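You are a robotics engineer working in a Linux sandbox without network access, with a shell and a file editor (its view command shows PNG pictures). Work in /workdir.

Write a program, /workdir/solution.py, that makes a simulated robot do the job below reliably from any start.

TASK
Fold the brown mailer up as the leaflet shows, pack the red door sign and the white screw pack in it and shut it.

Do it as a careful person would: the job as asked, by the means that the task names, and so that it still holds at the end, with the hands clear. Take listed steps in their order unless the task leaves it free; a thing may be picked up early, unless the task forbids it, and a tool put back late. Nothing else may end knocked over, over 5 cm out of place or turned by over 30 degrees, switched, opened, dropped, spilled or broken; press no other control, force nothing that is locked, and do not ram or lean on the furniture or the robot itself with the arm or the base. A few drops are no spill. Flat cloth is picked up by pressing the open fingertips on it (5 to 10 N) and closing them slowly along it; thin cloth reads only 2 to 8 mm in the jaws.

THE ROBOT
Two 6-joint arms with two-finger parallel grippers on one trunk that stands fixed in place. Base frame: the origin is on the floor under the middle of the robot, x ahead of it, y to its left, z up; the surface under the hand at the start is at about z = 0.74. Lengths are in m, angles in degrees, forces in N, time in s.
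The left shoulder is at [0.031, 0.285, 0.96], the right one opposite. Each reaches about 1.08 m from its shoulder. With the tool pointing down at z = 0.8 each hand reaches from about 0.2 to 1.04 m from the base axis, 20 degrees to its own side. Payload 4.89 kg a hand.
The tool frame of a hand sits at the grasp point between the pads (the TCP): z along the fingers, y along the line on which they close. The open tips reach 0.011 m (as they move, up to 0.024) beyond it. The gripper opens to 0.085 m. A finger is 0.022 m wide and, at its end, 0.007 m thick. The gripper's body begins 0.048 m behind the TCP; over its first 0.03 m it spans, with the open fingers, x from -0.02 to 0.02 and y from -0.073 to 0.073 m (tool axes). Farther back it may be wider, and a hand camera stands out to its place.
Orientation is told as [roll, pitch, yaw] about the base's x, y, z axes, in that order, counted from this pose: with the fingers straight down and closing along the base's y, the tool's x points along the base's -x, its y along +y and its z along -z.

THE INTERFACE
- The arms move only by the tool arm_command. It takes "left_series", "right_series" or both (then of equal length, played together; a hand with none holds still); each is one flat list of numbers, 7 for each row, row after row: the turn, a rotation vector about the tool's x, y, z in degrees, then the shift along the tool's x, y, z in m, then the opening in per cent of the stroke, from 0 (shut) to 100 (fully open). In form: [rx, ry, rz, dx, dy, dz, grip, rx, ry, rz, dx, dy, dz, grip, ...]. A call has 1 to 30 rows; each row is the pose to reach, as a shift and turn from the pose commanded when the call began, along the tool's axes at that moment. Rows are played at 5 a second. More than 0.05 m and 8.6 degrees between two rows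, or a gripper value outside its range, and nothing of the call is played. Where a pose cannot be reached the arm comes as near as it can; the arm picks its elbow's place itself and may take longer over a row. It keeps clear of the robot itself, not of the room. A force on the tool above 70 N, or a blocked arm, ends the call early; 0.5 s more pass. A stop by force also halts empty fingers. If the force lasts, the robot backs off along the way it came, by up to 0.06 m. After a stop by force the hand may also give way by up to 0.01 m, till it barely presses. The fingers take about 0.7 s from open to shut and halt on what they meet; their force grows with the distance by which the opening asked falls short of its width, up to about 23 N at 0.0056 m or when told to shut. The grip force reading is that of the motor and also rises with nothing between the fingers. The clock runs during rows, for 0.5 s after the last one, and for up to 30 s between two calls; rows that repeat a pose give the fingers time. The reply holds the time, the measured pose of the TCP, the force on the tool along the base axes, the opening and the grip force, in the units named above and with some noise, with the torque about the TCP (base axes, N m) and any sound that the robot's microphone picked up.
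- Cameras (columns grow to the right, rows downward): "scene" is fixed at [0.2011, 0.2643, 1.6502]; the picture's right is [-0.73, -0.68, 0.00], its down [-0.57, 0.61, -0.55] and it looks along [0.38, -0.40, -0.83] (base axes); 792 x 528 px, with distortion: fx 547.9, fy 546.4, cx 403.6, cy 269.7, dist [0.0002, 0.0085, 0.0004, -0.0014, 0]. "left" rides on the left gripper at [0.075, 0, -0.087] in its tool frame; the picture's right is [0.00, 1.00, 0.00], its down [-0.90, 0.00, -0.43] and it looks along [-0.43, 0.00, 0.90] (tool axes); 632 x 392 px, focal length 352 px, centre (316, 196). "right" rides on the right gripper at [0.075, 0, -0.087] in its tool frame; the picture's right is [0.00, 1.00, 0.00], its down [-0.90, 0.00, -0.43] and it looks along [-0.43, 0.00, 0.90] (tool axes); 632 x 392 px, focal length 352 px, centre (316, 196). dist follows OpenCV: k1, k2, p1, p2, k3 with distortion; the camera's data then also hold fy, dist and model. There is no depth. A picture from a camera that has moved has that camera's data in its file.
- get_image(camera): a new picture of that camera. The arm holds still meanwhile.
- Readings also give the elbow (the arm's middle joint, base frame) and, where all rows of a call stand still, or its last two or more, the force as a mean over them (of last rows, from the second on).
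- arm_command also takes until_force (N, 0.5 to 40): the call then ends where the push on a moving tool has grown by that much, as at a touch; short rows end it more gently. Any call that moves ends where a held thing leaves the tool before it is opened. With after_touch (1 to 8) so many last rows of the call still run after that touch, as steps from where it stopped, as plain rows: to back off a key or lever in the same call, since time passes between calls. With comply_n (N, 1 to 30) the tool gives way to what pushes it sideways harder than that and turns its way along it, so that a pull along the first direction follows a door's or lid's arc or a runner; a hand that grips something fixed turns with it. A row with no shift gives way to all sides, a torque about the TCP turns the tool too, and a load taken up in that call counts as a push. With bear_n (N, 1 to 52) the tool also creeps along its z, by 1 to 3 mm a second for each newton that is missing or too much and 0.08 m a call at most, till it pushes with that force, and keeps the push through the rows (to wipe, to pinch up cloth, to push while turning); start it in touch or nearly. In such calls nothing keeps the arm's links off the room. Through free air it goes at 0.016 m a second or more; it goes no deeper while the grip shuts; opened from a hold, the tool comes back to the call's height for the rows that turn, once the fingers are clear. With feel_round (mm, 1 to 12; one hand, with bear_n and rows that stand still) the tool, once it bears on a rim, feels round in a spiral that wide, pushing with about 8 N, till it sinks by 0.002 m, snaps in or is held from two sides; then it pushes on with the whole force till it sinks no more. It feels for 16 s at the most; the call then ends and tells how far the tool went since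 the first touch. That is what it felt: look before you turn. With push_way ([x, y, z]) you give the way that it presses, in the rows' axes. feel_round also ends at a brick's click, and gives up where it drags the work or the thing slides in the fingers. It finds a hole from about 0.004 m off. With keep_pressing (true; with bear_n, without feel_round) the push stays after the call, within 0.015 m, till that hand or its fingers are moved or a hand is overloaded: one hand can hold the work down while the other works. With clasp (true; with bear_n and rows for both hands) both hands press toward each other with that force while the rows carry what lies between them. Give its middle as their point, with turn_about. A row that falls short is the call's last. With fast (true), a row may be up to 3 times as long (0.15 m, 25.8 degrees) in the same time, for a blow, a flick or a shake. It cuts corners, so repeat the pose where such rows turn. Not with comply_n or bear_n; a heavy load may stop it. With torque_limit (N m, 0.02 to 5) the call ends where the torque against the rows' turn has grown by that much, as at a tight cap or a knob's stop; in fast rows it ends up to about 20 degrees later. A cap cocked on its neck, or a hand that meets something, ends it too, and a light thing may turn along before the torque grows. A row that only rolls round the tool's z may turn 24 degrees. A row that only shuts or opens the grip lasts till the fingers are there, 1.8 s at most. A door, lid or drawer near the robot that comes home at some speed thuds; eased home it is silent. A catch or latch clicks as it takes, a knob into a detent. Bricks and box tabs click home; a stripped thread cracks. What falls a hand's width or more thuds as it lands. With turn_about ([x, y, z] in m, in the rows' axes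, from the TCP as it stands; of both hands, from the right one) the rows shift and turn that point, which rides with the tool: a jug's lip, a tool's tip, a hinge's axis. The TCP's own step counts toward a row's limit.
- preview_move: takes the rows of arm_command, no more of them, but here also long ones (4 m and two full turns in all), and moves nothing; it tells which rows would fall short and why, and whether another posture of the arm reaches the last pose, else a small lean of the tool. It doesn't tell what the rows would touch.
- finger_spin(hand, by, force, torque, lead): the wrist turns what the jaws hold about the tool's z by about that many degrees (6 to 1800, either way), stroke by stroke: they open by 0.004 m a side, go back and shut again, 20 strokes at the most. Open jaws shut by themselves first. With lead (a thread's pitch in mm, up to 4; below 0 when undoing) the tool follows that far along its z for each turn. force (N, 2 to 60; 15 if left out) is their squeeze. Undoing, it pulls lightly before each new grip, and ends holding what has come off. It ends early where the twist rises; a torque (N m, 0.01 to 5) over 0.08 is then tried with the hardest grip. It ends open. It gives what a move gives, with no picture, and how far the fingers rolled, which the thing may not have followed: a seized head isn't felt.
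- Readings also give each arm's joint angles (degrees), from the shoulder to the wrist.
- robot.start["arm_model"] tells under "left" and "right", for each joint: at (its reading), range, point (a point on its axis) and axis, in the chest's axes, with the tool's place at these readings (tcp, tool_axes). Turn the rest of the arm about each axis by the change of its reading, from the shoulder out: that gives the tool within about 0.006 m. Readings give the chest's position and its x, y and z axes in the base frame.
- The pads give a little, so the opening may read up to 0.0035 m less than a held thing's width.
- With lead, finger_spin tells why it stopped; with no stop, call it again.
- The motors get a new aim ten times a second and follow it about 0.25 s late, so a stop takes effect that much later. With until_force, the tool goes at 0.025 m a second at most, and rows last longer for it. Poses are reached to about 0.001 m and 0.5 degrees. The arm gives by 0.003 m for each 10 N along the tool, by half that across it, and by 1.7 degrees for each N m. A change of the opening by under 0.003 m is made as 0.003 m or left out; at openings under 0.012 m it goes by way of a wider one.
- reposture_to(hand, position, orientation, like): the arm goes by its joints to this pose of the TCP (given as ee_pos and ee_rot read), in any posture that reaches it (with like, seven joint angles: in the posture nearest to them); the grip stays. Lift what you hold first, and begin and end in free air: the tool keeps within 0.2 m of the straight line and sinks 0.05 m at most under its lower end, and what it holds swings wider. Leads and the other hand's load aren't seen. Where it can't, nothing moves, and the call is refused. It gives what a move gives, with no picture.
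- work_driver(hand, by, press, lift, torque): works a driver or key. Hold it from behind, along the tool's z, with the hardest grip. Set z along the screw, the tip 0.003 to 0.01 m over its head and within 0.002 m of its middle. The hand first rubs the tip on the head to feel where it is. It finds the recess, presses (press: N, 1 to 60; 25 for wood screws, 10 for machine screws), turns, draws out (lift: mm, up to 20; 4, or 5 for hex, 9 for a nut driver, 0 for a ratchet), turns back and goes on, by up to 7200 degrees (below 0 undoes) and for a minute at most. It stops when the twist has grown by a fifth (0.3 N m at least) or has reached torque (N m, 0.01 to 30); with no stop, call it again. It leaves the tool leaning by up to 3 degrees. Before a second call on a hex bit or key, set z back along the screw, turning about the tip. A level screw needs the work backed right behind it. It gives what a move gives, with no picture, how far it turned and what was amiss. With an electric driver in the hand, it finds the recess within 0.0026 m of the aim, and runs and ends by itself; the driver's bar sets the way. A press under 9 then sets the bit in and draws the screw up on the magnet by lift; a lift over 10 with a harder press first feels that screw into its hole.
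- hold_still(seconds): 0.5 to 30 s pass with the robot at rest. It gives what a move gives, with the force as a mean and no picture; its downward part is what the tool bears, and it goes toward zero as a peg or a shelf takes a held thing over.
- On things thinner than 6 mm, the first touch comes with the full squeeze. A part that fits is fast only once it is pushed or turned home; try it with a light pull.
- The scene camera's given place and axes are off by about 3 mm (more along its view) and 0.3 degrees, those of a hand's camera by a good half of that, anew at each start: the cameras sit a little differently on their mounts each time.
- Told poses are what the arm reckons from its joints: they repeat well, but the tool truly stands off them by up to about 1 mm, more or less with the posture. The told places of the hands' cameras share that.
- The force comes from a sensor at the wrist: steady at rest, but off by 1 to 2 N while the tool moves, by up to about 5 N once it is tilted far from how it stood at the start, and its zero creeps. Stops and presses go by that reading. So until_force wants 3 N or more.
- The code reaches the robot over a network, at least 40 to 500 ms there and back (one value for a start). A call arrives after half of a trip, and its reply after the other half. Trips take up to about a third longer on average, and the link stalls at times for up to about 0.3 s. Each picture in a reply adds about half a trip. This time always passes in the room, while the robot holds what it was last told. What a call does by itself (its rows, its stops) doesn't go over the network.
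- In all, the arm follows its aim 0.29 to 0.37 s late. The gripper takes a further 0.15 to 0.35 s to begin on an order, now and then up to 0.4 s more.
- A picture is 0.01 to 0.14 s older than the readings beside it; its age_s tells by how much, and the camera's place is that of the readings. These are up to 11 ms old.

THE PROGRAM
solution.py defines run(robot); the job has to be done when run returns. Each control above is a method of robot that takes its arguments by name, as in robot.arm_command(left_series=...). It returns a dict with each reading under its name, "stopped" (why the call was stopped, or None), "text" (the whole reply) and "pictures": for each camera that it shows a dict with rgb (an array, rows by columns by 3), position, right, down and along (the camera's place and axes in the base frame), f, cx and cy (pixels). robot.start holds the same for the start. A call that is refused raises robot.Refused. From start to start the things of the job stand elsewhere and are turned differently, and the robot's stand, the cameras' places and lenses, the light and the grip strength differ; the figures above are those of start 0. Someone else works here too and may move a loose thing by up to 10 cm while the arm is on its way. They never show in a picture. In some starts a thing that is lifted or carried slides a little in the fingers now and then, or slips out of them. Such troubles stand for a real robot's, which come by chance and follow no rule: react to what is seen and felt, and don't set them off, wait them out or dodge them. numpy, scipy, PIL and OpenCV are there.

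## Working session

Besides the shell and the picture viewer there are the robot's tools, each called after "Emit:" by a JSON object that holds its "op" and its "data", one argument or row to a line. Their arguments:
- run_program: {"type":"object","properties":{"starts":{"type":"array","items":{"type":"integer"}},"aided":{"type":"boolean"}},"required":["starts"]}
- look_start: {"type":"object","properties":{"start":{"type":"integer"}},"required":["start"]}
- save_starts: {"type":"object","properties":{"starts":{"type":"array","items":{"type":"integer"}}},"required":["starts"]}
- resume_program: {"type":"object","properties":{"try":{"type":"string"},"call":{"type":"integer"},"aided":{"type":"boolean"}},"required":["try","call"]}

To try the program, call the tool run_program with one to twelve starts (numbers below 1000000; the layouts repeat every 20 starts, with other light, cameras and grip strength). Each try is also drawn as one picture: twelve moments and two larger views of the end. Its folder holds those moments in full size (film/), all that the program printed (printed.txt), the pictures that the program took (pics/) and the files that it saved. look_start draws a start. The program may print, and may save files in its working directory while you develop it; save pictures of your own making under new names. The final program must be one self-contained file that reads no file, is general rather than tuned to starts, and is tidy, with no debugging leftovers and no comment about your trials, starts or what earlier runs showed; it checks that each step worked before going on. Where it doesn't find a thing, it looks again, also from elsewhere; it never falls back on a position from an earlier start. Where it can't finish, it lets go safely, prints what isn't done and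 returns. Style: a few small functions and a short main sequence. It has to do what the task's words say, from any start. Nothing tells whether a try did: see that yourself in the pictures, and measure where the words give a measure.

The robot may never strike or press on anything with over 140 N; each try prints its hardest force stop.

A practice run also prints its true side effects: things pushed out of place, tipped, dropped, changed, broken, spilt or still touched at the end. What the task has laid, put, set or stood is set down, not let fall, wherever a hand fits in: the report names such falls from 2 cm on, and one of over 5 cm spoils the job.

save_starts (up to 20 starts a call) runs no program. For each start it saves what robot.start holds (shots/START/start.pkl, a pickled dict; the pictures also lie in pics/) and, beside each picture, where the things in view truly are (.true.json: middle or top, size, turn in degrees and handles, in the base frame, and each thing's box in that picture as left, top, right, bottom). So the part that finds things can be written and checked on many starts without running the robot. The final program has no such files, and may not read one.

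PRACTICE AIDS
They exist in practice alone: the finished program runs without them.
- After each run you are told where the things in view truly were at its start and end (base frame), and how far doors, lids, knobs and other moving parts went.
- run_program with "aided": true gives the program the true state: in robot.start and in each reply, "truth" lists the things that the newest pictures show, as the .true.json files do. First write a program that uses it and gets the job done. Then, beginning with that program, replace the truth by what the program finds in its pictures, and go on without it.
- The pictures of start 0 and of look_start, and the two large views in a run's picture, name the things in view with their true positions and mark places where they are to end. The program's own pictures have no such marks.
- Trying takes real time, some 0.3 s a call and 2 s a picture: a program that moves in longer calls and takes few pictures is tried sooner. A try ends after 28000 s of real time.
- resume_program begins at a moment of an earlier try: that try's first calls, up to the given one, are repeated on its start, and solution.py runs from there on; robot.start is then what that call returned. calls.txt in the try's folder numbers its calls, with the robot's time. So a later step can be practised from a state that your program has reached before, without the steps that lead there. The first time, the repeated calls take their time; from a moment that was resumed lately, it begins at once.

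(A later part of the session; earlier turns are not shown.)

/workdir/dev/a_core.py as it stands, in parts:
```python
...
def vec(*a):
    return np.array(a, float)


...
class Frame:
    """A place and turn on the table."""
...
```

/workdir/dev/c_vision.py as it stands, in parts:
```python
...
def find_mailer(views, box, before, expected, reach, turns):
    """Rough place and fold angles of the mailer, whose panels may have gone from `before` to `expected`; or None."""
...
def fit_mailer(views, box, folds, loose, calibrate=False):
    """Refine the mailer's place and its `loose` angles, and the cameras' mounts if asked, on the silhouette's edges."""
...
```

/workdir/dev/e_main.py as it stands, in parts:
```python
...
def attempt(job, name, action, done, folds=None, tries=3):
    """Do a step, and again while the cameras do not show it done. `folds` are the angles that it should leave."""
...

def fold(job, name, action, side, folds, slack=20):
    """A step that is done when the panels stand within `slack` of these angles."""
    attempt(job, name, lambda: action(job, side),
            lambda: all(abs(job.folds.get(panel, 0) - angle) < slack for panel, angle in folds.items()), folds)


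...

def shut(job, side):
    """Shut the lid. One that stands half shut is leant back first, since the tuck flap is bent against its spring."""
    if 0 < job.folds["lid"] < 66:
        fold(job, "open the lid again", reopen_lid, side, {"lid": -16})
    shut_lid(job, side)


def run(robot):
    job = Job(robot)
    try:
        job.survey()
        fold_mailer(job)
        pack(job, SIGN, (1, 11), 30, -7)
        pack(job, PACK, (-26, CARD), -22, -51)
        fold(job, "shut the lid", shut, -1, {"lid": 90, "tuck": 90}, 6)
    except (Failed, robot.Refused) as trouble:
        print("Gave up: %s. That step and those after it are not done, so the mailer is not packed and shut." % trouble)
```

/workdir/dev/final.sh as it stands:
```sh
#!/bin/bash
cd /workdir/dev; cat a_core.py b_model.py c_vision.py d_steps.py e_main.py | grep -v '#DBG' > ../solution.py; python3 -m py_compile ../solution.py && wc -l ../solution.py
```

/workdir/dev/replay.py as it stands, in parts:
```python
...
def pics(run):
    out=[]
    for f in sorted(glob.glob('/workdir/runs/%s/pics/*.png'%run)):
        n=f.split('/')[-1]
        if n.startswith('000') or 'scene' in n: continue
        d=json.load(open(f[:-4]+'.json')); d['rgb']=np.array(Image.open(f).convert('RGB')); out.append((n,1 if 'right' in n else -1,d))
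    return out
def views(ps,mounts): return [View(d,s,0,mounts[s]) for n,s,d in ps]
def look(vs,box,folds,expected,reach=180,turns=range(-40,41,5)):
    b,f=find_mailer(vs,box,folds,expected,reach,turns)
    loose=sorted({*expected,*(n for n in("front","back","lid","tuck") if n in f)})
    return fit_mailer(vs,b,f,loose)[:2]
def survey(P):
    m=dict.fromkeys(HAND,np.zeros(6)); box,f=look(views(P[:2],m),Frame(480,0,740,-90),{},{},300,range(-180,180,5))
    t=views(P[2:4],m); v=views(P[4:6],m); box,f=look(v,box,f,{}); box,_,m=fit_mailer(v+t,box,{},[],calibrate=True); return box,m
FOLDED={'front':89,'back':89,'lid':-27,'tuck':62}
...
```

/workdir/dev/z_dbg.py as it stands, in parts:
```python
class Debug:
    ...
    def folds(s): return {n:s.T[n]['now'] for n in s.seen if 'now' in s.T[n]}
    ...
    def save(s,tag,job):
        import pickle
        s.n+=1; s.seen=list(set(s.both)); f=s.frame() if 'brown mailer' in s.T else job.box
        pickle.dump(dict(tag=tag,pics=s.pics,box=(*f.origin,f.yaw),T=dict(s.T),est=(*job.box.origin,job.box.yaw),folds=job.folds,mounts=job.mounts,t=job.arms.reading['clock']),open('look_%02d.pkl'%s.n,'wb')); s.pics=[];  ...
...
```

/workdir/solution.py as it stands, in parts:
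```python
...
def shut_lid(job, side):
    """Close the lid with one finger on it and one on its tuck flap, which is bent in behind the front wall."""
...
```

View /workdir/dev/two.png

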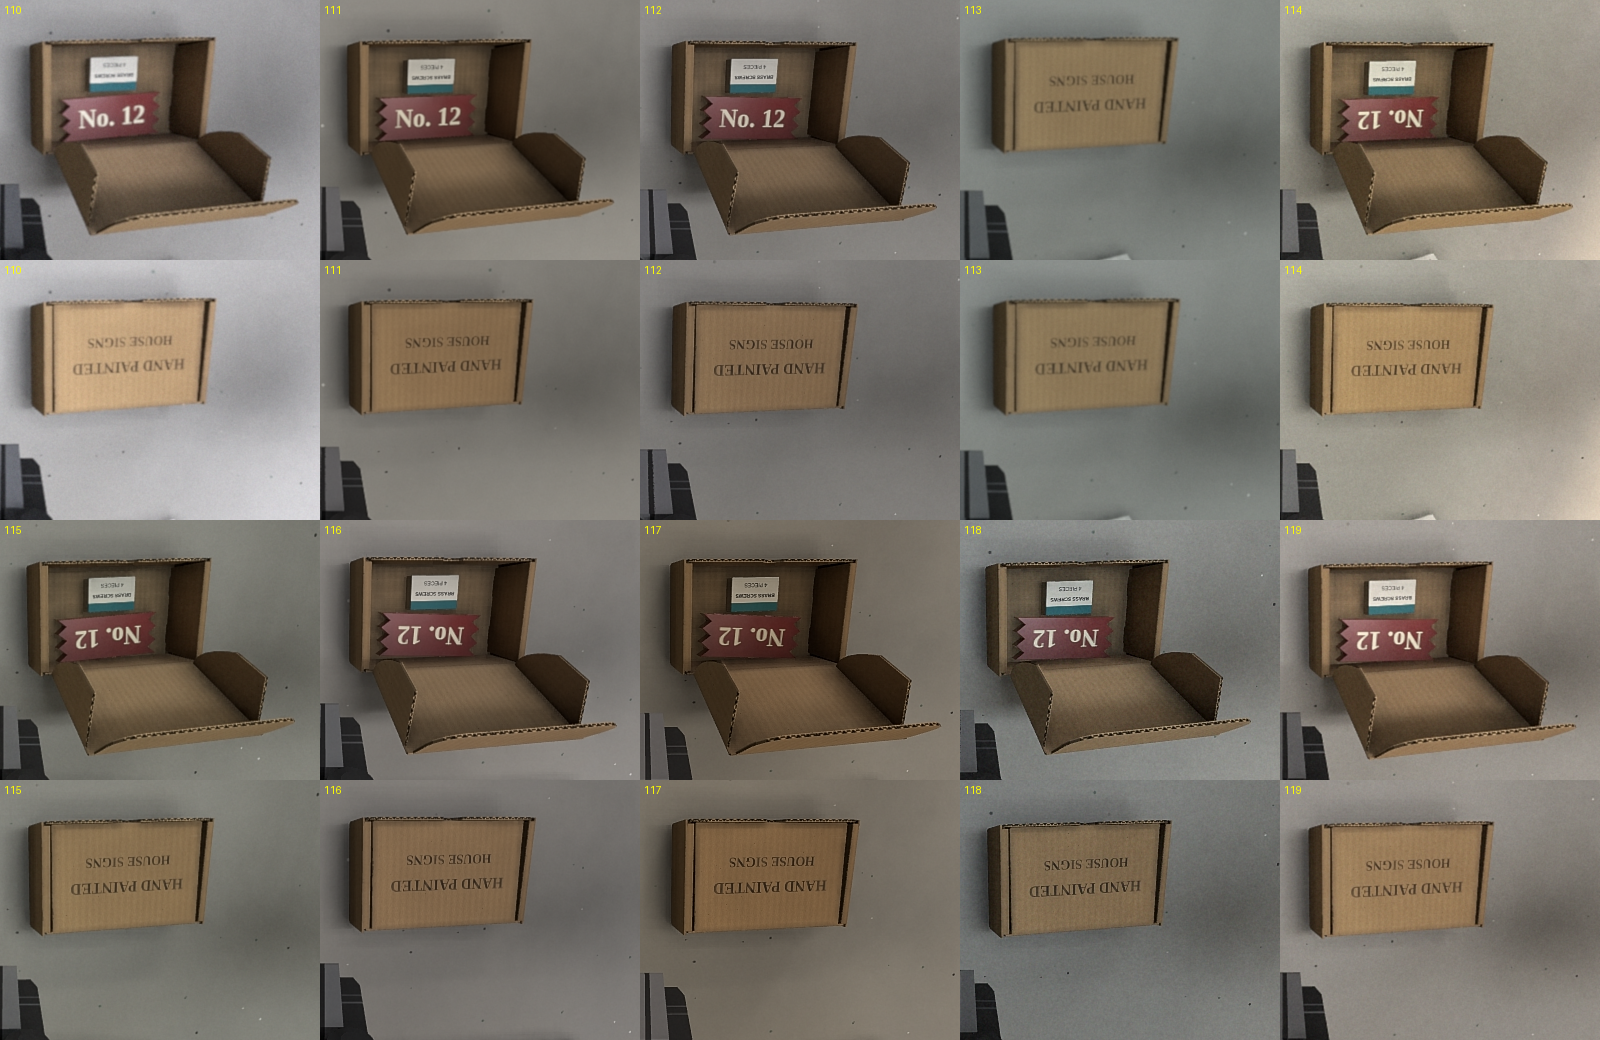

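```bash
cd /workdir/dev; cat > replay2.py <<'E'
from replay import *
run,y,n=sys.argv[1],float(sys.argv[2]),int(sys.argv[3])
P=pics(run); box,m=survey(P)
pairs=[(a,b) for a,b in zip(P,P[1:]) if a[1]==1 and b[1]==-1 and int(b[0][:3])-int(a[0][:3])<3]
box=Frame(530,y,740,-90); f=dict(FOLDED)
for k,p in enumerate(pairs[-n-2:]):
    vs=views(p,m); ex={'lid':90,'tuck':90} if k>=2 else {}
    b0,f0=find_mailer(vs,box,f,ex,180,range(-40,41,5))
    box,f=look(vs,box,f,ex)
    print(run,p[0][0],'rough',b0.origin[:2],round(f0['lid']),round(f0['tuck']),'fine',box.origin[:2].round(1),round(box.yaw,2),{q:round(float(f[q]),1) for q in('front','back','lid','tuck')})
E
python3 replay2.py 063_start113 -71 2; python3 replay2.py 063_start110 -20 1; python3 replay2.py 063_start116 22 1
python3 - <<'E'
from PIL import Image
import glob
fs=sorted(glob.glob('/workdir/runs/063_start113/pics/*.png'))[-6:-2]
im=Image.new('RGB',(632*2,392*2))
for i,f in enumerate(fs): im.paste(Image.open(f),((i%2)*632,(i//2)*392))
im.save('/workdir/dev/two.png')
E
```

```text
063_start113 300_right.png rough [526. -71.] -27 62 fine [531.6 -73.1] -89.66 {'front': 90.5, 'back': 89.5, 'lid': -23.4, 'tuck': 60.9}
063_start113 313_right.png rough [531.60303141 -73.08938975] -23 61 fine [531.3 -72.8] -89.73 {'front': 90.3, 'back': 88.8, 'lid': -22.3, 'tuck': 60.5}
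063_start113 327_right.png rough [531.3476491  -72.83301745] 90 90 fine [531.7 -71.7] -89.67 {'front': 90.2, 'back': 91.7, 'lid': 90.0, 'tuck': 90.0}
063_start113 341_right.png rough [531.65781428 -71.73080157] 90 90 fine [532.  -71.3] -89.55 {'front': 90.3, 'back': 91.6, 'lid': 90.0, 'tuck': 90.0}
063_start110 296_right.png rough [526. -24.] -27 62 fine [531.3 -21.6] -88.88 {'front': 90.6, 'back': 90.0, 'lid': -24.1, 'tuck': 60.4}
063_start110 310_right.png rough [531.31276147 -21.63002354] -24 60 fine [531.2 -22. ] -88.82 {'front': 90.5, 'back': 90.0, 'lid': -24.1, 'tuck': 60.4}
063_start110 324_right.png rough [531.17532983 -21.95333388] 90 90 fine [533.3 -20.3] -89.03 {'front': 90.1, 'back': 92.0, 'lid': 90.0, 'tuck': 90.0}
063_start116 300_right.png rough [530.  22.] -27 62 fine [539.2  22.2] -90.49 {'front': 90.3, 'back': 88.9, 'lid': -23.3, 'tuck': 60.7}
063_start116 314_right.png rough [539.19864514  22.24971864] -23 61 fine [539.3  22.2] -90.51 {'front': 90.1, 'back': 89.1, 'lid': -23.5, 'tuck': 60.9}
063_start116 328_right.png rough [539.30136294  22.20176724] 90 90 fine [540.3  22.8] -90.35 {'front': 90.1, 'back': 91.6, 'lid': 90.0, 'tuck': 90.0}
```

View /workdir/dev/two.png

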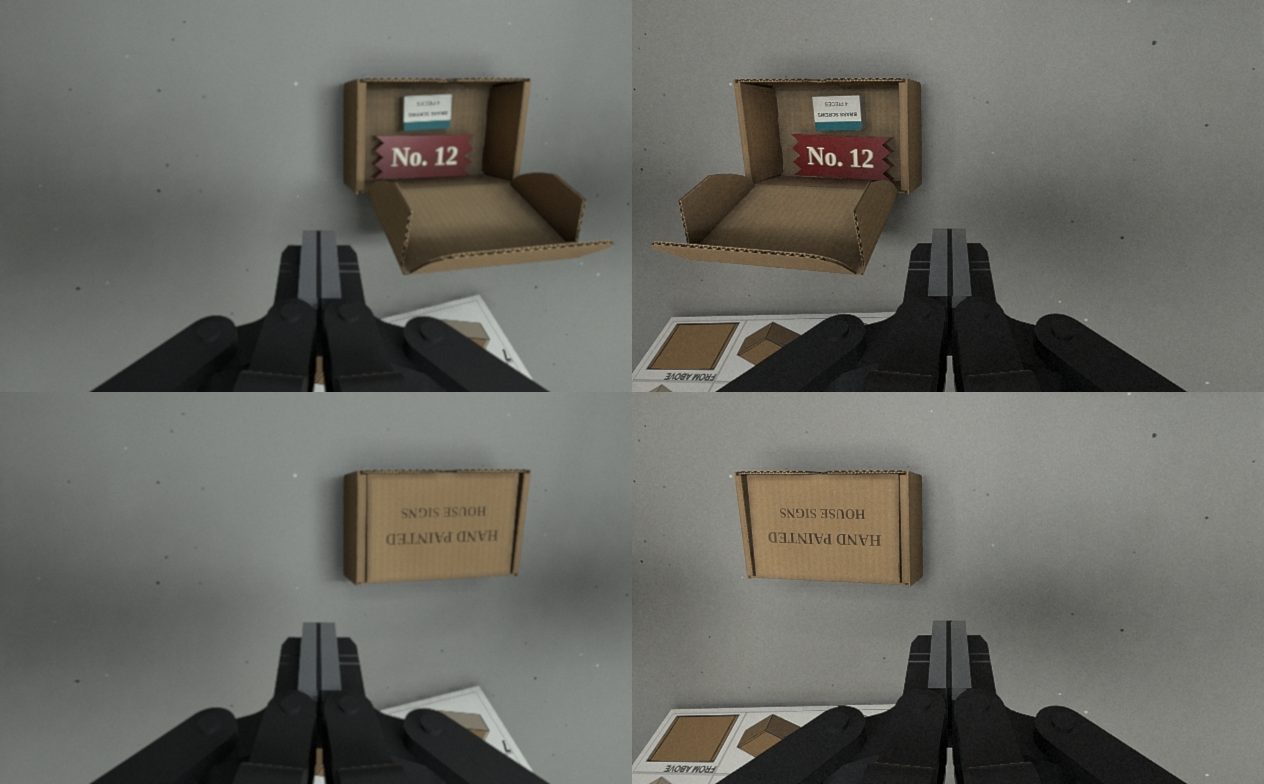

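```bash
cd /workdir/dev; cat > replay3.py <<'E'
from replay import *
rng=np.random.default_rng(0)
for run,y,n in [a.split(':') for a in sys.argv[1:]]:
    P=pics(run); box,m=survey(P); n=int(n)
    pairs=[(a,b) for a,b in zip(P,P[1:]) if a[1]==1 and b[1]==-1 and int(b[0][:3])-int(a[0][:3])<3]
    box,f=look(views(pairs[-n-1],m),Frame(530,float(y),740,-90),dict(FOLDED),{}); vs=views(pairs[-n],m); out=[]
    for k in range(12):
        b=Frame(*box.origin+vec(*rng.normal(0,.7,2),0),box.yaw+rng.normal(0,.1)); g={**f,**{q:f[q]+rng.normal(0,1.5) for q in f if q not in('front','back','lid','tuck')}}
        b0,f0=find_mailer(vs,b,g,{'lid':90,'tuck':90},180,range(-40,41,5)); _,f1,_=fit_mailer(vs,b0,f0,['back','front','lid','tuck'])
        out.append('%.0f/%.0f>%.0f/%.0f'%(f0['lid'],f0['tuck'],f1['lid'],f1['tuck']))
    print(run,' '.join(out),flush=True)
E
(python3 replay3.py 063_start113:-71:2 063_start110:-20:1 063_start112:45:1 > o1.txt & python3 replay3.py 063_start115:-78:1 063_start118:-101:1 054_start106:-50:3 > o2.txt; wait); cat o1.txt o2.txt; tail -32 ../runs/063_start113/calls.txt | awk '{printf "%s:%s:%s ", $1,$2,substr($4,1,1)}'
```

```text
063_start113 90/90>90/90 90/90>90/90 90/90>90/90 90/90>90/90 90/90>90/90 90/90>90/90 90/90>90/90 90/90>90/90 90/90>90/90 90/90>90/90 90/90>90/90 90/90>90/90
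063_start110 90/90>90/90 90/90>90/90 90/90>90/90 90/90>90/90 90/90>90/90 90/90>90/90 90/90>90/90 90/90>90/90 90/90>90/90 90/90>90/90 90/90>90/90 90/90>90/90
063_start112 90/90>90/90 90/90>90/90 90/90>90/90 90/83>89/83 90/90>90/90 90/90>90/90 90/90>90/90 90/90>90/90 90/90>90/90 90/90>90/90 90/90>90/90 90/90>90/90
063_start115 90/90>90/90 90/90>90/90 90/90>90/90 90/90>90/90 90/90>90/90 90/90>90/90 90/90>90/90 90/90>90/90 90/90>90/90 90/90>90/90 90/90>90/90 90/90>90/90
063_start118 90/90>90/90 90/90>90/90 90/90>90/90 90/90>90/90 90/90>90/90 90/90>90/90 90/90>90/90 90/90>90/90 90/90>90/90 90/90>90/90 90/90>90/90 90/90>90/90
054_start106 62/61>53/52 62/61>53/52 62/61>53/52 62/61>53/52 62/61>53/52 62/61>53/52 62/61>53/52 62/61>53/52 62/61>53/52 62/61>53/52 62/61>53/52 62/61>53/52
264:669.8:a 265:671.9:a 266:675.0:a 267:678.1:a 268:678.5:g 269:678.9:g 270:686.7:a 271:688.9:a 272:693.2:a 273:700.8:a 274:702.5:a 275:706.5:a 276:709.8:a 277:715.6:h 278:717.7:a 279:719.7:a 280:723.6:a 281:723.9:g 282:724.4:g 283:729.6:a 284:731.7:a 285:736.1:a 286:743.7:a 287:745.4:a 288:748.7:a 289:752.1:a 290:757.9:h 291:760.0:a 292:761.9:a 293:765.9:a 294:766.2:g 295:766.7:g 
```

```bash
cd /workdir/dev; python3 - <<'E'
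def sub(f, a, b):
    s=open(f).read(); assert s.count(a)==1,(f,a,s.count(a)); open(f,'w').write(s.replace(a,b))
E='e_main.py'
sub(E,'''def fold(job, name, action, side, folds, slack=20):
    """A step that is done when the panels stand within `slack` of these angles."""''','''def fold(job, name, action, side, folds):
    """A step that is done when the panels stand at about these angles."""''')
sub(E,'- angle) < slack for','- angle) < 20 for')
sub(E,'''def shut(job, side):
    """Shut the lid. One that stands half shut is leant back first, since the tuck flap is bent against its spring."""
    if 0 < job.folds["lid"] < 66:
        fold(job, "open the lid again", reopen_lid, side, {"lid": -16})
    shut_lid(job, side)
''','''def shut_mailer(job):
    """Shut the lid, which stays down only with its tuck flap behind the front wall."""
    def shut():
        if 0 < job.folds["lid"] < 66:       # half shut, it has no spring for the tuck flap to be bent against
            fold(job, "open the lid again", reopen_lid, -1, {"lid": -16})
        shut_lid(job, -1)
    attempt(job, "shut the lid", shut, lambda: job.folds["lid"] > 84, {"lid": 90, "tuck": 90})
''')
sub(E,'''fold(job, "shut the lid", shut, -1, {"lid": 90, "tuck": 90}, 6)''','shut_mailer(job)')
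E
./final.sh; awk 'length>120{print FILENAME":"FNR": "length": "$0}' ../solution.py; cp ../solution.py final_064.py; diff final_063.py ../solution.py
```

```text
877 ../solution.py
790,791c790,791
< def fold(job, name, action, side, folds, slack=20):
<     """A step that is done when the panels stand within `slack` of these angles."""
---
> def fold(job, name, action, side, folds):
>     """A step that is done when the panels stand at about these angles."""
793c793
<             lambda: all(abs(job.folds.get(panel, 0) - angle) < slack for panel, angle in folds.items()), folds)
---
>             lambda: all(abs(job.folds.get(panel, 0) - angle) < 20 for panel, angle in folds.items()), folds)
859,863c859,865
< def shut(job, side):
<     """Shut the lid. One that stands half shut is leant back first, since the tuck flap is bent against its spring."""
<     if 0 < job.folds["lid"] < 66:
<         fold(job, "open the lid again", reopen_lid, side, {"lid": -16})
<     shut_lid(job, side)
---
> def shut_mailer(job):
>     """Shut the lid, which stays down only with its tuck flap behind the front wall."""
>     def shut():
>         if 0 < job.folds["lid"] < 66:       # half shut, it has no spring for the tuck flap to be bent against
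>             fold(job, "open the lid again", reopen_lid, -1, {"lid": -16})
>         shut_lid(job, -1)
>     attempt(job, "shut the lid", shut, lambda: job.folds["lid"] > 84, {"lid": 90, "tuck": 90})
873c875
<         fold(job, "shut the lid", shut, -1, {"lid": 90, "tuck": 90}, 6)
---
>         shut_mailer(job)
```

Emit:
{"op": "run_program", "data": {
  "starts": [220,221,222,223,224,225,226,227,228,229]
}}

```text
start 220: the program ran to its end; ended at 760 s after 305 calls; force stops 0; side effects: none; picture: runs/064_start220/film.png
truly, at the start (base frame, m): brown mailer middle [0.547, -0.053, 0.741], turned -127.0 degrees; red door sign middle [0.582, 0.225, 0.748], turned 154.0 degrees; brown mailer inside top [0.551, -0.056, 0.743], turned -127.0 degrees; white screw pack middle [0.614, -0.354, 0.748], turned -103.0 degrees; brown mailer left front ear middle [0.549, 0.096, 0.741], turned to -0.0 degrees (shut 90.0, open 0.0); brown mailer left inner wall middle [0.662, 0.102, 0.741], turned to 0.0 degrees (shut 90.0, open 0.0); brown mailer left wall top middle [0.643, 0.076, 0.741], turned to 0.0 degrees (shut 90.0, open 0.0); brown mailer right lid wing middle [0.624, -0.246, 0.741], turned to 0.0 degrees (shut 90.0, open 0.0); brown mailer left outer wall middle [0.624, 0.049, 0.741], turned to -0.0 degrees (shut 90.0, open 0.0); brown mailer tuck flap middle [0.755, -0.207, 0.741], turned to -0.0 degrees (shut 90.0, open 0.0); brown mailer lid middle [0.688, -0.158, 0.741], turned to -0.0 degrees (shut 90.0, open 0.0); brown mailer right back ear middle [0.545, -0.203, 0.741], turned to 0.0 degrees (shut 90.0, open 0.0); brown mailer front wall middle [0.476, -0.001, 0.741], turned to 0.0 degrees (shut 90.0, open 0.0); brown mailer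 left back ear middle [0.689, -0.008, 0.741], turned to 0.0 degrees (shut 90.0, open 0.0); brown mailer back wall middle [0.619, -0.106, 0.741], turned to -0.0 degrees (shut 90.0, open 0.0); mailer leaflet middle [0.996, -0.195, 0.873], turned -80.0 degrees
truly, at the end (base frame, m): brown mailer right wall top middle [0.54, -0.183, 0.801], turned to 84.5 degrees (shut 90.0, open 0.0); brown mailer left wall top middle [0.537, 0.007, 0.801], turned to 79.4 degrees (shut 90.0, open 0.0); brown mailer right lid wing middle [0.54, -0.172, 0.777], turned to 96.2 degrees (shut 90.0, open 0.0); brown mailer right outer wall middle [0.54, -0.186, 0.771], turned to 89.5 degrees (shut 90.0, open 0.0); brown mailer left lid wing middle [0.537, -0.003, 0.777], turned to 95.0 degrees (shut 90.0, open 0.0); brown mailer left outer wall middle [0.537, 0.011, 0.771], turned to 89.6 degrees (shut 90.0, open 0.0); brown mailer right inner wall middle [0.54, -0.179, 0.772], turned to 94.7 degrees (shut 90.0, open 0.0); brown mailer left inner wall middle [0.537, 0.004, 0.773], turned to 99.7 degrees (shut 90.0, open 0.0); brown mailer lid middle [0.539, -0.088, 0.798], turned to 91.2 degrees (shut 90.0, open 0.0); brown mailer back wall middle [0.597, -0.087, 0.771], turned to 91.1 degrees (shut 90.0, open 0.0); brown mailer front wall middle [0.479, -0.089, 0.771], turned to 89.3 degrees (shut 90.0, open 0.0); brown mailer tuck flap middle [0.482, -0.089, 0.77], turned to 88.4 degrees (shut 90.0, open 0.0)
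truly, parts that move: brown mailer left front ear turns from 90 (shut) to 0 (open) degrees: -0 at the start, -27.9 to 145.3 on the way, 89.5 at the end; brown mailer left inner wall turns from 90 (shut) to 0 (open) degrees: 0 at the start, 0 to 134.5 on the way, 99.7 at the end; brown mailer left wall top turns from 90 (shut) to 0 (open) degrees: 0 at the start, -1.1 to 81.1 on the way, 79.4 at the end; brown mailer right lid wing turns from 90 (shut) to 0 (open) degrees: 0 at the start, 0 to 163.1 on the way, 96.2 at the end; brown mailer left outer wall turns from 90 (shut) to 0 (open) degrees: -0 at the start, -0.1 to 90.5 on the way, 89.6 at the end; brown mailer tuck flap turns from 90 (shut) to 0 (open) degrees: -0 at the start, -0 to 118.5 on the way, 88.4 at the end; brown mailer lid turns from 90 (shut) to 0 (open) degrees: -0 at the start, -44.8 to 91.2 on the way, 91.2 at the end; brown mailer right back ear turns from 90 (shut) to 0 (open) degrees: 0 at the start, -12.8 to 150.1 on the way, 89.5 at the end
pack the door sign: the door sign is not in the fingers

start 221: the program ran to its end; ended at 639 s after 277 calls; force stops 0; side effects: none; picture: runs/064_start221/film.png
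truly, at the start (base frame, m): brown mailer middle [0.466, -0.037, 0.741], turned -136.0 degrees; red door sign middle [0.542, 0.272, 0.748], turned -4.0 degrees; brown mailer inside top [0.469, -0.04, 0.743], turned -136.0 degrees; white screw pack middle [0.502, -0.352, 0.748], turned -97.0 degrees; brown mailer left front ear middle [0.493, 0.11, 0.741], turned to -0.0 degrees (shut 90.0, open 0.0); brown mailer left inner wall middle [0.606, 0.097, 0.741], turned to 0.0 degrees (shut 90.0, open 0.0); brown mailer left wall top middle [0.582, 0.074, 0.741], turned to 0.0 degrees (shut 90.0, open 0.0); brown mailer tuck flap middle [0.645, -0.224, 0.741], turned to -0.0 degrees (shut 90.0, open 0.0); brown mailer right lid wing middle [0.51, -0.24, 0.741], turned to 0.0 degrees (shut 90.0, open 0.0); brown mailer left outer wall middle [0.559, 0.052, 0.741], turned to -0.0 degrees (shut 90.0, open 0.0); brown mailer lid middle [0.588, -0.164, 0.741], turned to -0.0 degrees (shut 90.0, open 0.0); brown mailer front wall middle [0.405, 0.027, 0.741], turned to 0.0 degrees (shut 90.0, open 0.0); brown mailer left back ear middle [0.614, -0.016, 0.741], turned to 0.0 degrees (shut 90.0, open 0.0); brown mailer right back ear middle [0.439, -0.184, 0.741], turned to 0.0 degrees (shut 90.0, open 0.0); brown mailer back wall middle [0.528, -0.101, 0.741], turned to -0.0 degrees (shut 90.0, open 0.0); brown mailer left lid wing middle [0.667, -0.089, 0.741], turned to 0.0 degrees (shut 90.0, open 0.0)
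truly, at the end (base frame, m): brown mailer right wall top middle [0.533, -0.134, 0.801], turned to 89.4 degrees (shut 90.0, open 0.0); brown mailer left wall top middle [0.531, 0.056, 0.801], turned to 80.5 degrees (shut 90.0, open 0.0); brown mailer right lid wing middle [0.533, -0.124, 0.777], turned to 95.3 degrees (shut 90.0, open 0.0); brown mailer right outer wall middle [0.533, -0.137, 0.771], turned to 89.5 degrees (shut 90.0, open 0.0); brown mailer left lid wing middle [0.531, 0.046, 0.777], turned to 94.7 degrees (shut 90.0, open 0.0); brown mailer left outer wall middle [0.531, 0.06, 0.771], turned to 89.6 degrees (shut 90.0, open 0.0); brown mailer right inner wall middle [0.533, -0.13, 0.772], turned to 89.9 degrees (shut 90.0, open 0.0); brown mailer left inner wall middle [0.531, 0.052, 0.773], turned to 98.7 degrees (shut 90.0, open 0.0); brown mailer lid middle [0.532, -0.039, 0.798], turned to 91.1 degrees (shut 90.0, open 0.0); brown mailer back wall middle [0.59, -0.038, 0.771], turned to 91.2 degrees (shut 90.0, open 0.0); brown mailer front wall middle [0.473, -0.04, 0.771], turned to 89.2 degrees (shut 90.0, open 0.0); brown mailer tuck flap middle [0.476, -0.04, 0.77], turned to 88.5 degrees (shut 90.0, open 0.0); mailer leaflet middle [0.885, -0.183, 0.873], turned -73.0 degrees
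truly, parts that move: brown mailer left front ear turns from 90 (shut) to 0 (open) degrees: -0 at the start, -27.9 to 148.4 on the way, 89.5 at the end; brown mailer left inner wall turns from 90 (shut) to 0 (open) degrees: 0 at the start, 0 to 135.7 on the way, 98.7 at the end; brown mailer left wall top turns from 90 (shut) to 0 (open) degrees: 0 at the start, -1.2 to 83 on the way, 80.5 at the end; brown mailer tuck flap turns from 90 (shut) to 0 (open) degrees: -0 at the start, -0 to 118 on the way, 88.5 at the end; brown mailer right lid wing turns from 90 (shut) to 0 (open) degrees: 0 at the start, 0 to 161.8 on the way, 95.3 at the end; brown mailer left outer wall turns from 90 (shut) to 0 (open) degrees: -0 at the start, -0.1 to 90.5 on the way, 89.6 at the end; brown mailer lid turns from 90 (shut) to 0 (open) degrees: -0 at the start, -48 to 91.1 on the way, 91.1 at the end; brown mailer front wall turns from 90 (shut) to 0 (open) degrees: 0 at the start, 0 to 146.8 on the way, 89.2 at the end

start 222: the program ran to its end; ended at 704 s after 269 calls; force stops 0; side effects: none; picture: runs/064_start222/film.png
truly, at the start (base frame, m): brown mailer middle [0.431, 0.129, 0.741], turned -91.0 degrees; red door sign middle [0.552, 0.435, 0.748], turned 73.0 degrees; brown mailer inside top [0.435, 0.129, 0.743], turned -91.0 degrees; white screw pack middle [0.508, -0.239, 0.748], turned -94.0 degrees; brown mailer left lid wing middle [0.608, 0.236, 0.741], turned to 0.0 degrees (shut 90.0, open 0.0); brown mailer left back ear middle [0.519, 0.25, 0.741], turned to 0.0 degrees (shut 90.0, open 0.0); brown mailer right back ear middle [0.517, 0.007, 0.741], turned to 0.0 degrees (shut 90.0, open 0.0); brown mailer right inner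 wall middle [0.429, -0.064, 0.741], turned to 0.0 degrees (shut 90.0, open 0.0); brown mailer left inner wall middle [0.433, 0.323, 0.741], turned to 0.0 degrees (shut 90.0, open 0.0); brown mailer right wall top middle [0.429, -0.031, 0.741], turned to 0.0 degrees (shut 90.0, open 0.0); brown mailer left wall top middle [0.432, 0.29, 0.741], turned to 0.0 degrees (shut 90.0, open 0.0); brown mailer right lid wing middle [0.606, 0.019, 0.741], turned to 0.0 degrees (shut 90.0, open 0.0); brown mailer left outer wall middle [0.432, 0.257, 0.741], turned to -0.0 degrees (shut 90.0, open 0.0); brown mailer right outer wall middle [0.43, 0.001, 0.741], turned to -0.0 degrees (shut 90.0, open 0.0); brown mailer lid middle [0.606, 0.128, 0.741], turned to -0.0 degrees (shut 90.0, open 0.0); brown mailer back wall middle [0.519, 0.129, 0.741], turned to -0.0 degrees (shut 90.0, open 0.0)
truly, at the end (base frame, m): brown mailer left wall top middle [0.533, 0.179, 0.801], turned to 83.6 degrees (shut 90.0, open 0.0); brown mailer right wall top middle [0.53, -0.011, 0.801], turned to 84.4 degrees (shut 90.0, open 0.0); brown mailer left lid wing middle [0.533, 0.169, 0.777], turned to 95.3 degrees (shut 90.0, open 0.0); brown mailer left outer wall middle [0.533, 0.182, 0.771], turned to 89.6 degrees (shut 90.0, open 0.0); brown mailer right lid wing middle [0.53, -0.001, 0.777], turned to 95.1 degrees (shut 90.0, open 0.0); brown mailer left inner wall middle [0.533, 0.175, 0.772], turned to 95.7 degrees (shut 90.0, open 0.0); brown mailer right outer wall middle [0.53, -0.015, 0.771], turned to 89.6 degrees (shut 90.0, open 0.0); brown mailer right inner wall middle [0.53, -0.008, 0.772], turned to 94.9 degrees (shut 90.0, open 0.0); brown mailer lid middle [0.532, 0.084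, 0.798], turned to 91.2 degrees (shut 90.0, open 0.0); brown mailer back wall middle [0.59, 0.083, 0.771], turned to 91.1 degrees (shut 90.0, open 0.0); brown mailer front wall middle [0.472, 0.085, 0.771], turned to 89.3 degrees (shut 90.0, open 0.0); brown mailer tuck flap middle [0.475, 0.085, 0.77], turned to 88.4 degrees (shut 90.0, open 0.0)
truly, parts that move: brown mailer left lid wing turns from 90 (shut) to 0 (open) degrees: 0 at the start, 0 to 161.5 on the way, 95.3 at the end; brown mailer left back ear turns from 90 (shut) to 0 (open) degrees: 0 at the start, -12.4 to 149.2 on the way, 89.5 at the end; brown mailer right back ear turns from 90 (shut) to 0 (open) degrees: 0 at the start, -12.4 to 148.1 on the way, 89.5 at the end; brown mailer right inner wall turns from 90 (shut) to 0 (open) degrees: 0 at the start, 0 to 123.9 on the way, 94.9 at the end; brown mailer left inner wall turns from 90 (shut) to 0 (open) degrees: 0 at the start, 0 to 136.5 on the way, 95.7 at the end; brown mailer right wall top turns from 90 (shut) to 0 (open) degrees: 0 at the start, -1.2 to 84.9 on the way, 84.4 at the end; brown mailer left wall top turns from 90 (shut) to 0 (open) degrees: 0 at the start, -1.2 to 85.5 on the way, 83.6 at the end; brown mailer right lid wing turns from 90 (shut) to 0 (open) degrees: 0 at the start, 0 to 161.1 on the way, 95.1 at the end

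start 223: the program ran to its end; ended at 673 s after 270 calls; force stops 0; side effects: none; picture: runs/064_start223/film.png
truly, at the start (base frame, m): brown mailer middle [0.486, -0.085, 0.741], turned -88.0 degrees; red door sign middle [0.502, 0.289, 0.748], turned 66.0 degrees; brown mailer inside top [0.49, -0.085, 0.743], turned -88.0 degrees; white screw pack middle [0.503, -0.363, 0.748], turned -127.0 degrees; brown mailer right back ear middle [0.577, -0.203, 0.741], turned to 0.0 degrees (shut 90.0, open 0.0); brown mailer right inner wall middle [0.491, -0.278, 0.741], turned to 0.0 degrees (shut 90.0, open 0.0); brown mailer right wall top middle [0.49, -0.245, 0.741], turned to 0.0 degrees (shut 90.0, open 0.0); brown mailer right outer wall middle [0.49, -0.213, 0.741], turned to -0.0 degrees (shut 90.0, open 0.0); brown mailer right lid wing middle [0.666, -0.188, 0.741], turned to 0.0 degrees (shut 90.0, open 0.0); brown mailer right front ear middle [0.402, -0.208, 0.741], turned to -0.0 degrees (shut 90.0, open 0.0); brown mailer back wall middle [0.575, -0.082, 0.741], turned to -0.0 degrees (shut 90.0, open 0.0); brown mailer left inner wall middle [0.481, 0.108, 0.741], turned to 0.0 degrees (shut 90.0, open 0.0); brown mailer left wall top middle [0.482, 0.076, 0.741], turned to 0.0 degrees (shut 90.0, open 0.0); brown mailer left back ear middle [0.57, 0.039, 0.741], turned to 0.0 degrees (shut 90.0, open 0.0); brown mailer left outer wall middle [0.483, 0.043, 0.741], turned to -0.0 degrees (shut 90.0, open 0.0); brown mailer lid middle [0.661, -0.08, 0.741], turned to -0.0 degrees (shut 90.0, open 0.0)
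truly, at the end (base frame, m): brown mailer right wall top middle [0.538, -0.147, 0.801], turned to 82.6 degrees (shut 90.0, open 0.0); brown mailer left wall top middle [0.534, 0.043, 0.801], turned to 82.6 degrees (shut 90.0, open 0.0); brown mailer right lid wing middle [0.538, -0.137, 0.777], turned to 94.9 degrees (shut 90.0, open 0.0); brown mailer left lid wing middle [0.535, 0.034, 0.776], turned to 93.1 degrees (shut 90.0, open 0.0); brown mailer right outer wall middle [0.538, -0.15, 0.771], turned to 89.6 degrees (shut 90.0, open 0.0); brown mailer left outer wall middle [0.534, 0.047, 0.771], turned to 89.6 degrees (shut 90.0, open 0.0); brown mailer right inner wall middle [0.538, -0.143, 0.772], turned to 96.6 degrees (shut 90.0, open 0.0); brown mailer left inner wall middle [0.534, 0.04, 0.772], turned to 96.6 degrees (shut 90.0, open 0.0); brown mailer lid middle [0.536, -0.052, 0.798], turned to 91.0 degrees (shut 90.0, open 0.0); brown mailer back wall middle [0.594, -0.051, 0.771], turned to 91.3 degrees (shut 90.0, open 0.0); brown mailer front wall middle [0.477, -0.053, 0.771], turned to 89.1 degrees (shut 90.0, open 0.0); brown mailer tuck flap middle [0.48, -0.053, 0.77], turned to 88.5 degrees (shut 90.0, open 0.0)
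truly, parts that move: brown mailer right back ear turns from 90 (shut) to 0 (open) degrees: 0 at the start, -12.3 to 146.9 on the way, 89.5 at the end; brown mailer right inner wall turns from 90 (shut) to 0 (open) degrees: 0 at the start, 0 to 125.2 on the way, 96.6 at the end; brown mailer right wall top turns from 90 (shut) to 0 (open) degrees: 0 at the start, -1.2 to 83 on the way, 82.6 at the end; brown mailer right outer wall turns from 90 (shut) to 0 (open) degrees: -0 at the start, -0.1 to 90.5 on the way, 89.6 at the end; brown mailer right lid wing turns from 90 (shut) to 0 (open) degrees: 0 at the start, 0 to 160.9 on the way, 94.9 at the end; brown mailer right front ear turns from 90 (shut) to 0 (open) degrees: -0 at the start, -24.9 to 152 on the way, 89.5 at the end; brown mailer back wall turns from 90 (shut) to 0 (open) degrees: -0 at the start, -0 to 141.9 on the way, 91.3 at the end; brown mailer left inner wall turns from 90 (shut) to 0 (open) degrees: 0 at the start, 0 to 134.7 on the way, 96.6 at the end

start 224: the program ran to its end; ended at 785 s after 282 calls; force stops 0; side effects: none; picture: runs/064_start224/film.png
truly, at the start (base frame, m): brown mailer middle [0.56, 0.063, 0.741], turned -64.0 degrees; red door sign middle [0.586, 0.369, 0.748], turned 134.0 degrees; brown mailer inside top [0.563, 0.065, 0.743], turned -64.0 degrees; white screw pack middle [0.591, -0.281, 0.748], turned -63.0 degrees; brown mailer right inner wall middle [0.643, -0.111, 0.741], turned to 0.0 degrees (shut 90.0, open 0.0); brown mailer left lid wing middle [0.672, 0.238, 0.741], turned to 0.0 degrees (shut 90.0, open 0.0); brown mailer right wall top middle [0.629, -0.082, 0.741], turned to 0.0 degrees (shut 90.0, open 0.0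); brown mailer right front ear middle [0.534, -0.084, 0.741], turned to -0.0 degrees (shut 90.0, open 0.0); brown mailer right outer wall middle [0.615, -0.052, 0.741], turned to -0.0 degrees (shut 90.0, open 0.0); brown mailer left back ear middle [0.586, 0.21, 0.741], turned to 0.0 degrees (shut 90.0, open 0.0); brown mailer tuck flap middle [0.793, 0.175, 0.741], turned to -0.0 degrees (shut 90.0, open 0.0); brown mailer right back ear middle [0.691, -0.008, 0.741], turned to 0.0 degrees (shut 90.0, open 0.0); brown mailer lid middle [0.718, 0.139, 0.741], turned to -0.0 degrees (shut 90.0, open 0.0); brown mailer left inner wall middle [0.476, 0.237, 0.741], turned to 0.0 degrees (shut 90.0, open 0.0); brown mailer left wall top middle [0.49, 0.208, 0.741], turned to 0.0 degrees (shut 90.0, open 0.0); brown mailer back wall middle [0.64, 0.102, 0.741], turned to -0.0 degrees (shut 90.0, open 0.0)
truly, at the end (base frame, m): brown mailer right wall top middle [0.541, -0.063, 0.801], turned to 84.8 degrees (shut 90.0, open 0.0); brown mailer left wall top middle [0.54, 0.128, 0.801], turned to 82.3 degrees (shut 90.0, open 0.0); brown mailer right lid wing middle [0.541, -0.052, 0.777], turned to 95.5 degrees (shut 90.0, open 0.0); brown mailer right outer wall middle [0.541, -0.066, 0.771], turned to 89.6 degrees (shut 90.0, open 0.0); brown mailer left lid wing middle [0.54, 0.118, 0.777], turned to 94.9 degrees (shut 90.0, open 0.0); brown mailer left outer wall middle [0.54, 0.131, 0.771], turned to 89.6 degrees (shut 90.0, open 0.0); brown mailer right inner wall middle [0.541, -0.059, 0.772], turned to 94.5 degrees (shut 90.0, open 0.0); brown mailer left inner wall middle [0.54, 0.124, 0.772], turned to 97.0 degrees (shut 90.0, open 0.0); brown mailer lid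 middle [0.541, 0.032, 0.798], turned to 91.0 degrees (shut 90.0, open 0.0); brown mailer back wall middle [0.599, 0.033, 0.771], turned to 91.3 degrees (shut 90.0, open 0.0); brown mailer front wall middle [0.481, 0.032, 0.771], turned to 89.1 degrees (shut 90.0, open 0.0); brown mailer tuck flap middle [0.484, 0.032, 0.77], turned to 88.6 degrees (shut 90.0, open 0.0)
truly, parts that move: brown mailer right inner wall turns from 90 (shut) to 0 (open) degrees: 0 at the start, 0 to 125.9 on the way, 94.5 at the end; brown mailer left lid wing turns from 90 (shut) to 0 (open) degrees: 0 at the start, 0 to 160.4 on the way, 94.9 at the end; brown mailer right wall top turns from 90 (shut) to 0 (open) degrees: 0 at the start, -1.2 to 85.3 on the way, 84.8 at the end; brown mailer right front ear turns from 90 (shut) to 0 (open) degrees: -0 at the start, -26.7 to 149.7 on the way, 89.5 at the end; brown mailer right outer wall turns from 90 (shut) to 0 (open) degrees: -0 at the start, -0.3 to 90.5 on the way, 89.6 at the end; brown mailer left back ear turns from 90 (shut) to 0 (open) degrees: 0 at the start, -12.5 to 147.6 on the way, 89.5 at the end; brown mailer tuck flap turns from 90 (shut) to 0 (open) degrees: -0 at the start, -0 to 119.5 on the way, 88.6 at the end; brown mailer right back ear turns from 90 (shut) to 0 (open) degrees: 0 at the start, -12.5 to 148.7 on the way, 89.5 at the end

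start 225: the program ran to its end; ended at 756 s after 281 calls; force stops 0; side effects: none; picture: runs/064_start225/film.png
truly, at the start (base frame, m): brown mailer middle [0.555, -0.154, 0.741], turned -67.0 degrees; red door sign middle [0.582, 0.217, 0.748], turned -175.0 degrees; brown mailer inside top [0.559, -0.153, 0.743], turned -67.0 degrees; white screw pack middle [0.609, -0.422, 0.748], turned -75.0 degrees; brown mailer left lid wing middle [0.676, 0.015, 0.741], turned to 0.0 degrees (shut 90.0, open 0.0); brown mailer left back ear middle [0.589, -0.009, 0.741], turned to 0.0 degrees (shut 90.0, open 0.0); brown mailer right inner wall middle [0.63, -0.332, 0.741], turned to 0.0 degrees (shut 90.0, open 0.0); brown mailer right wall top middle [0.618, -0.302, 0.741], turned to 0.0 degrees (shut 90.0, open 0.0); brown mailer lid middle [0.717, -0.086, 0.741], turned to -0.0 degrees (shut 90.0, open 0.0); brown mailer right front ear middle [0.522, -0.3, 0.741], turned to -0.0 degrees (shut 90.0, open 0.0); brown mailer right outer wall middle [0.605, -0.272, 0.741], turned to -0.0 degrees (shut 90.0, open 0.0); brown mailer left wall top middle [0.493, -0.006, 0.741], turned to 0.0 degrees (shut 90.0, open 0.0); brown mailer left outer wall middle [0.505, -0.036, 0.741], turned to -0.0 degrees (shut 90.0, open 0.0); brown mailer left inner wall middle [0.48, 0.024, 0.741], turned to 0.0 degrees (shut 90.0, open 0.0); brown mailer back wall middle [0.637, -0.12, 0.741], turned to -0.0 degrees (shut 90.0, open 0.0); brown mailer tuck flap middle [0.794, -0.054, 0.741], turned to -0.0 degrees (shut 90.0, open 0.0)
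truly, at the end (base frame, m): brown mailer left wall top middle [0.537, -0.005, 0.801], turned to 81.2 degrees (shut 90.0, open 0.0); brown mailer right wall top middle [0.54, -0.196, 0.801], turned to 86.2 degrees (shut 90.0, open 0.0); brown mailer left lid wing middle [0.537, -0.015, 0.776], turned to 93.8 degrees (shut 90.0, open 0.0); brown mailer left outer wall middle [0.537, -0.002, 0.771], turned to 89.6 degrees (shut 90.0, open 0.0); brown mailer right lid wing middle [0.54, -0.185, 0.777], turned to 95.7 degrees (shut 90.0, open 0.0); brown mailer right outer wall middle [0.54, -0.199, 0.771], turned to 89.5 degrees (shut 90.0, open 0.0); brown mailer left inner wall middle [0.537, -0.009, 0.773], turned to 98.0 degrees (shut 90.0, open 0.0); brown mailer right inner wall middle [0.54, -0.192, 0.772], turned to 93.0 degrees (shut 90.0, open 0.0); brown mailer lid middle [0.539, -0.101, 0.798], turned to 91.2 degrees (shut 90.0, open 0.0); brown mailer back wall middle [0.597, -0.1, 0.771], turned to 91.1 degrees (shut 90.0, open 0.0); brown mailer front wall middle [0.479, -0.102, 0.771], turned to 89.3 degrees (shut 90.0, open 0.0); brown mailer tuck flap middle [0.482, -0.102, 0.77], turned to 88.4 degrees (shut 90.0, open 0.0)
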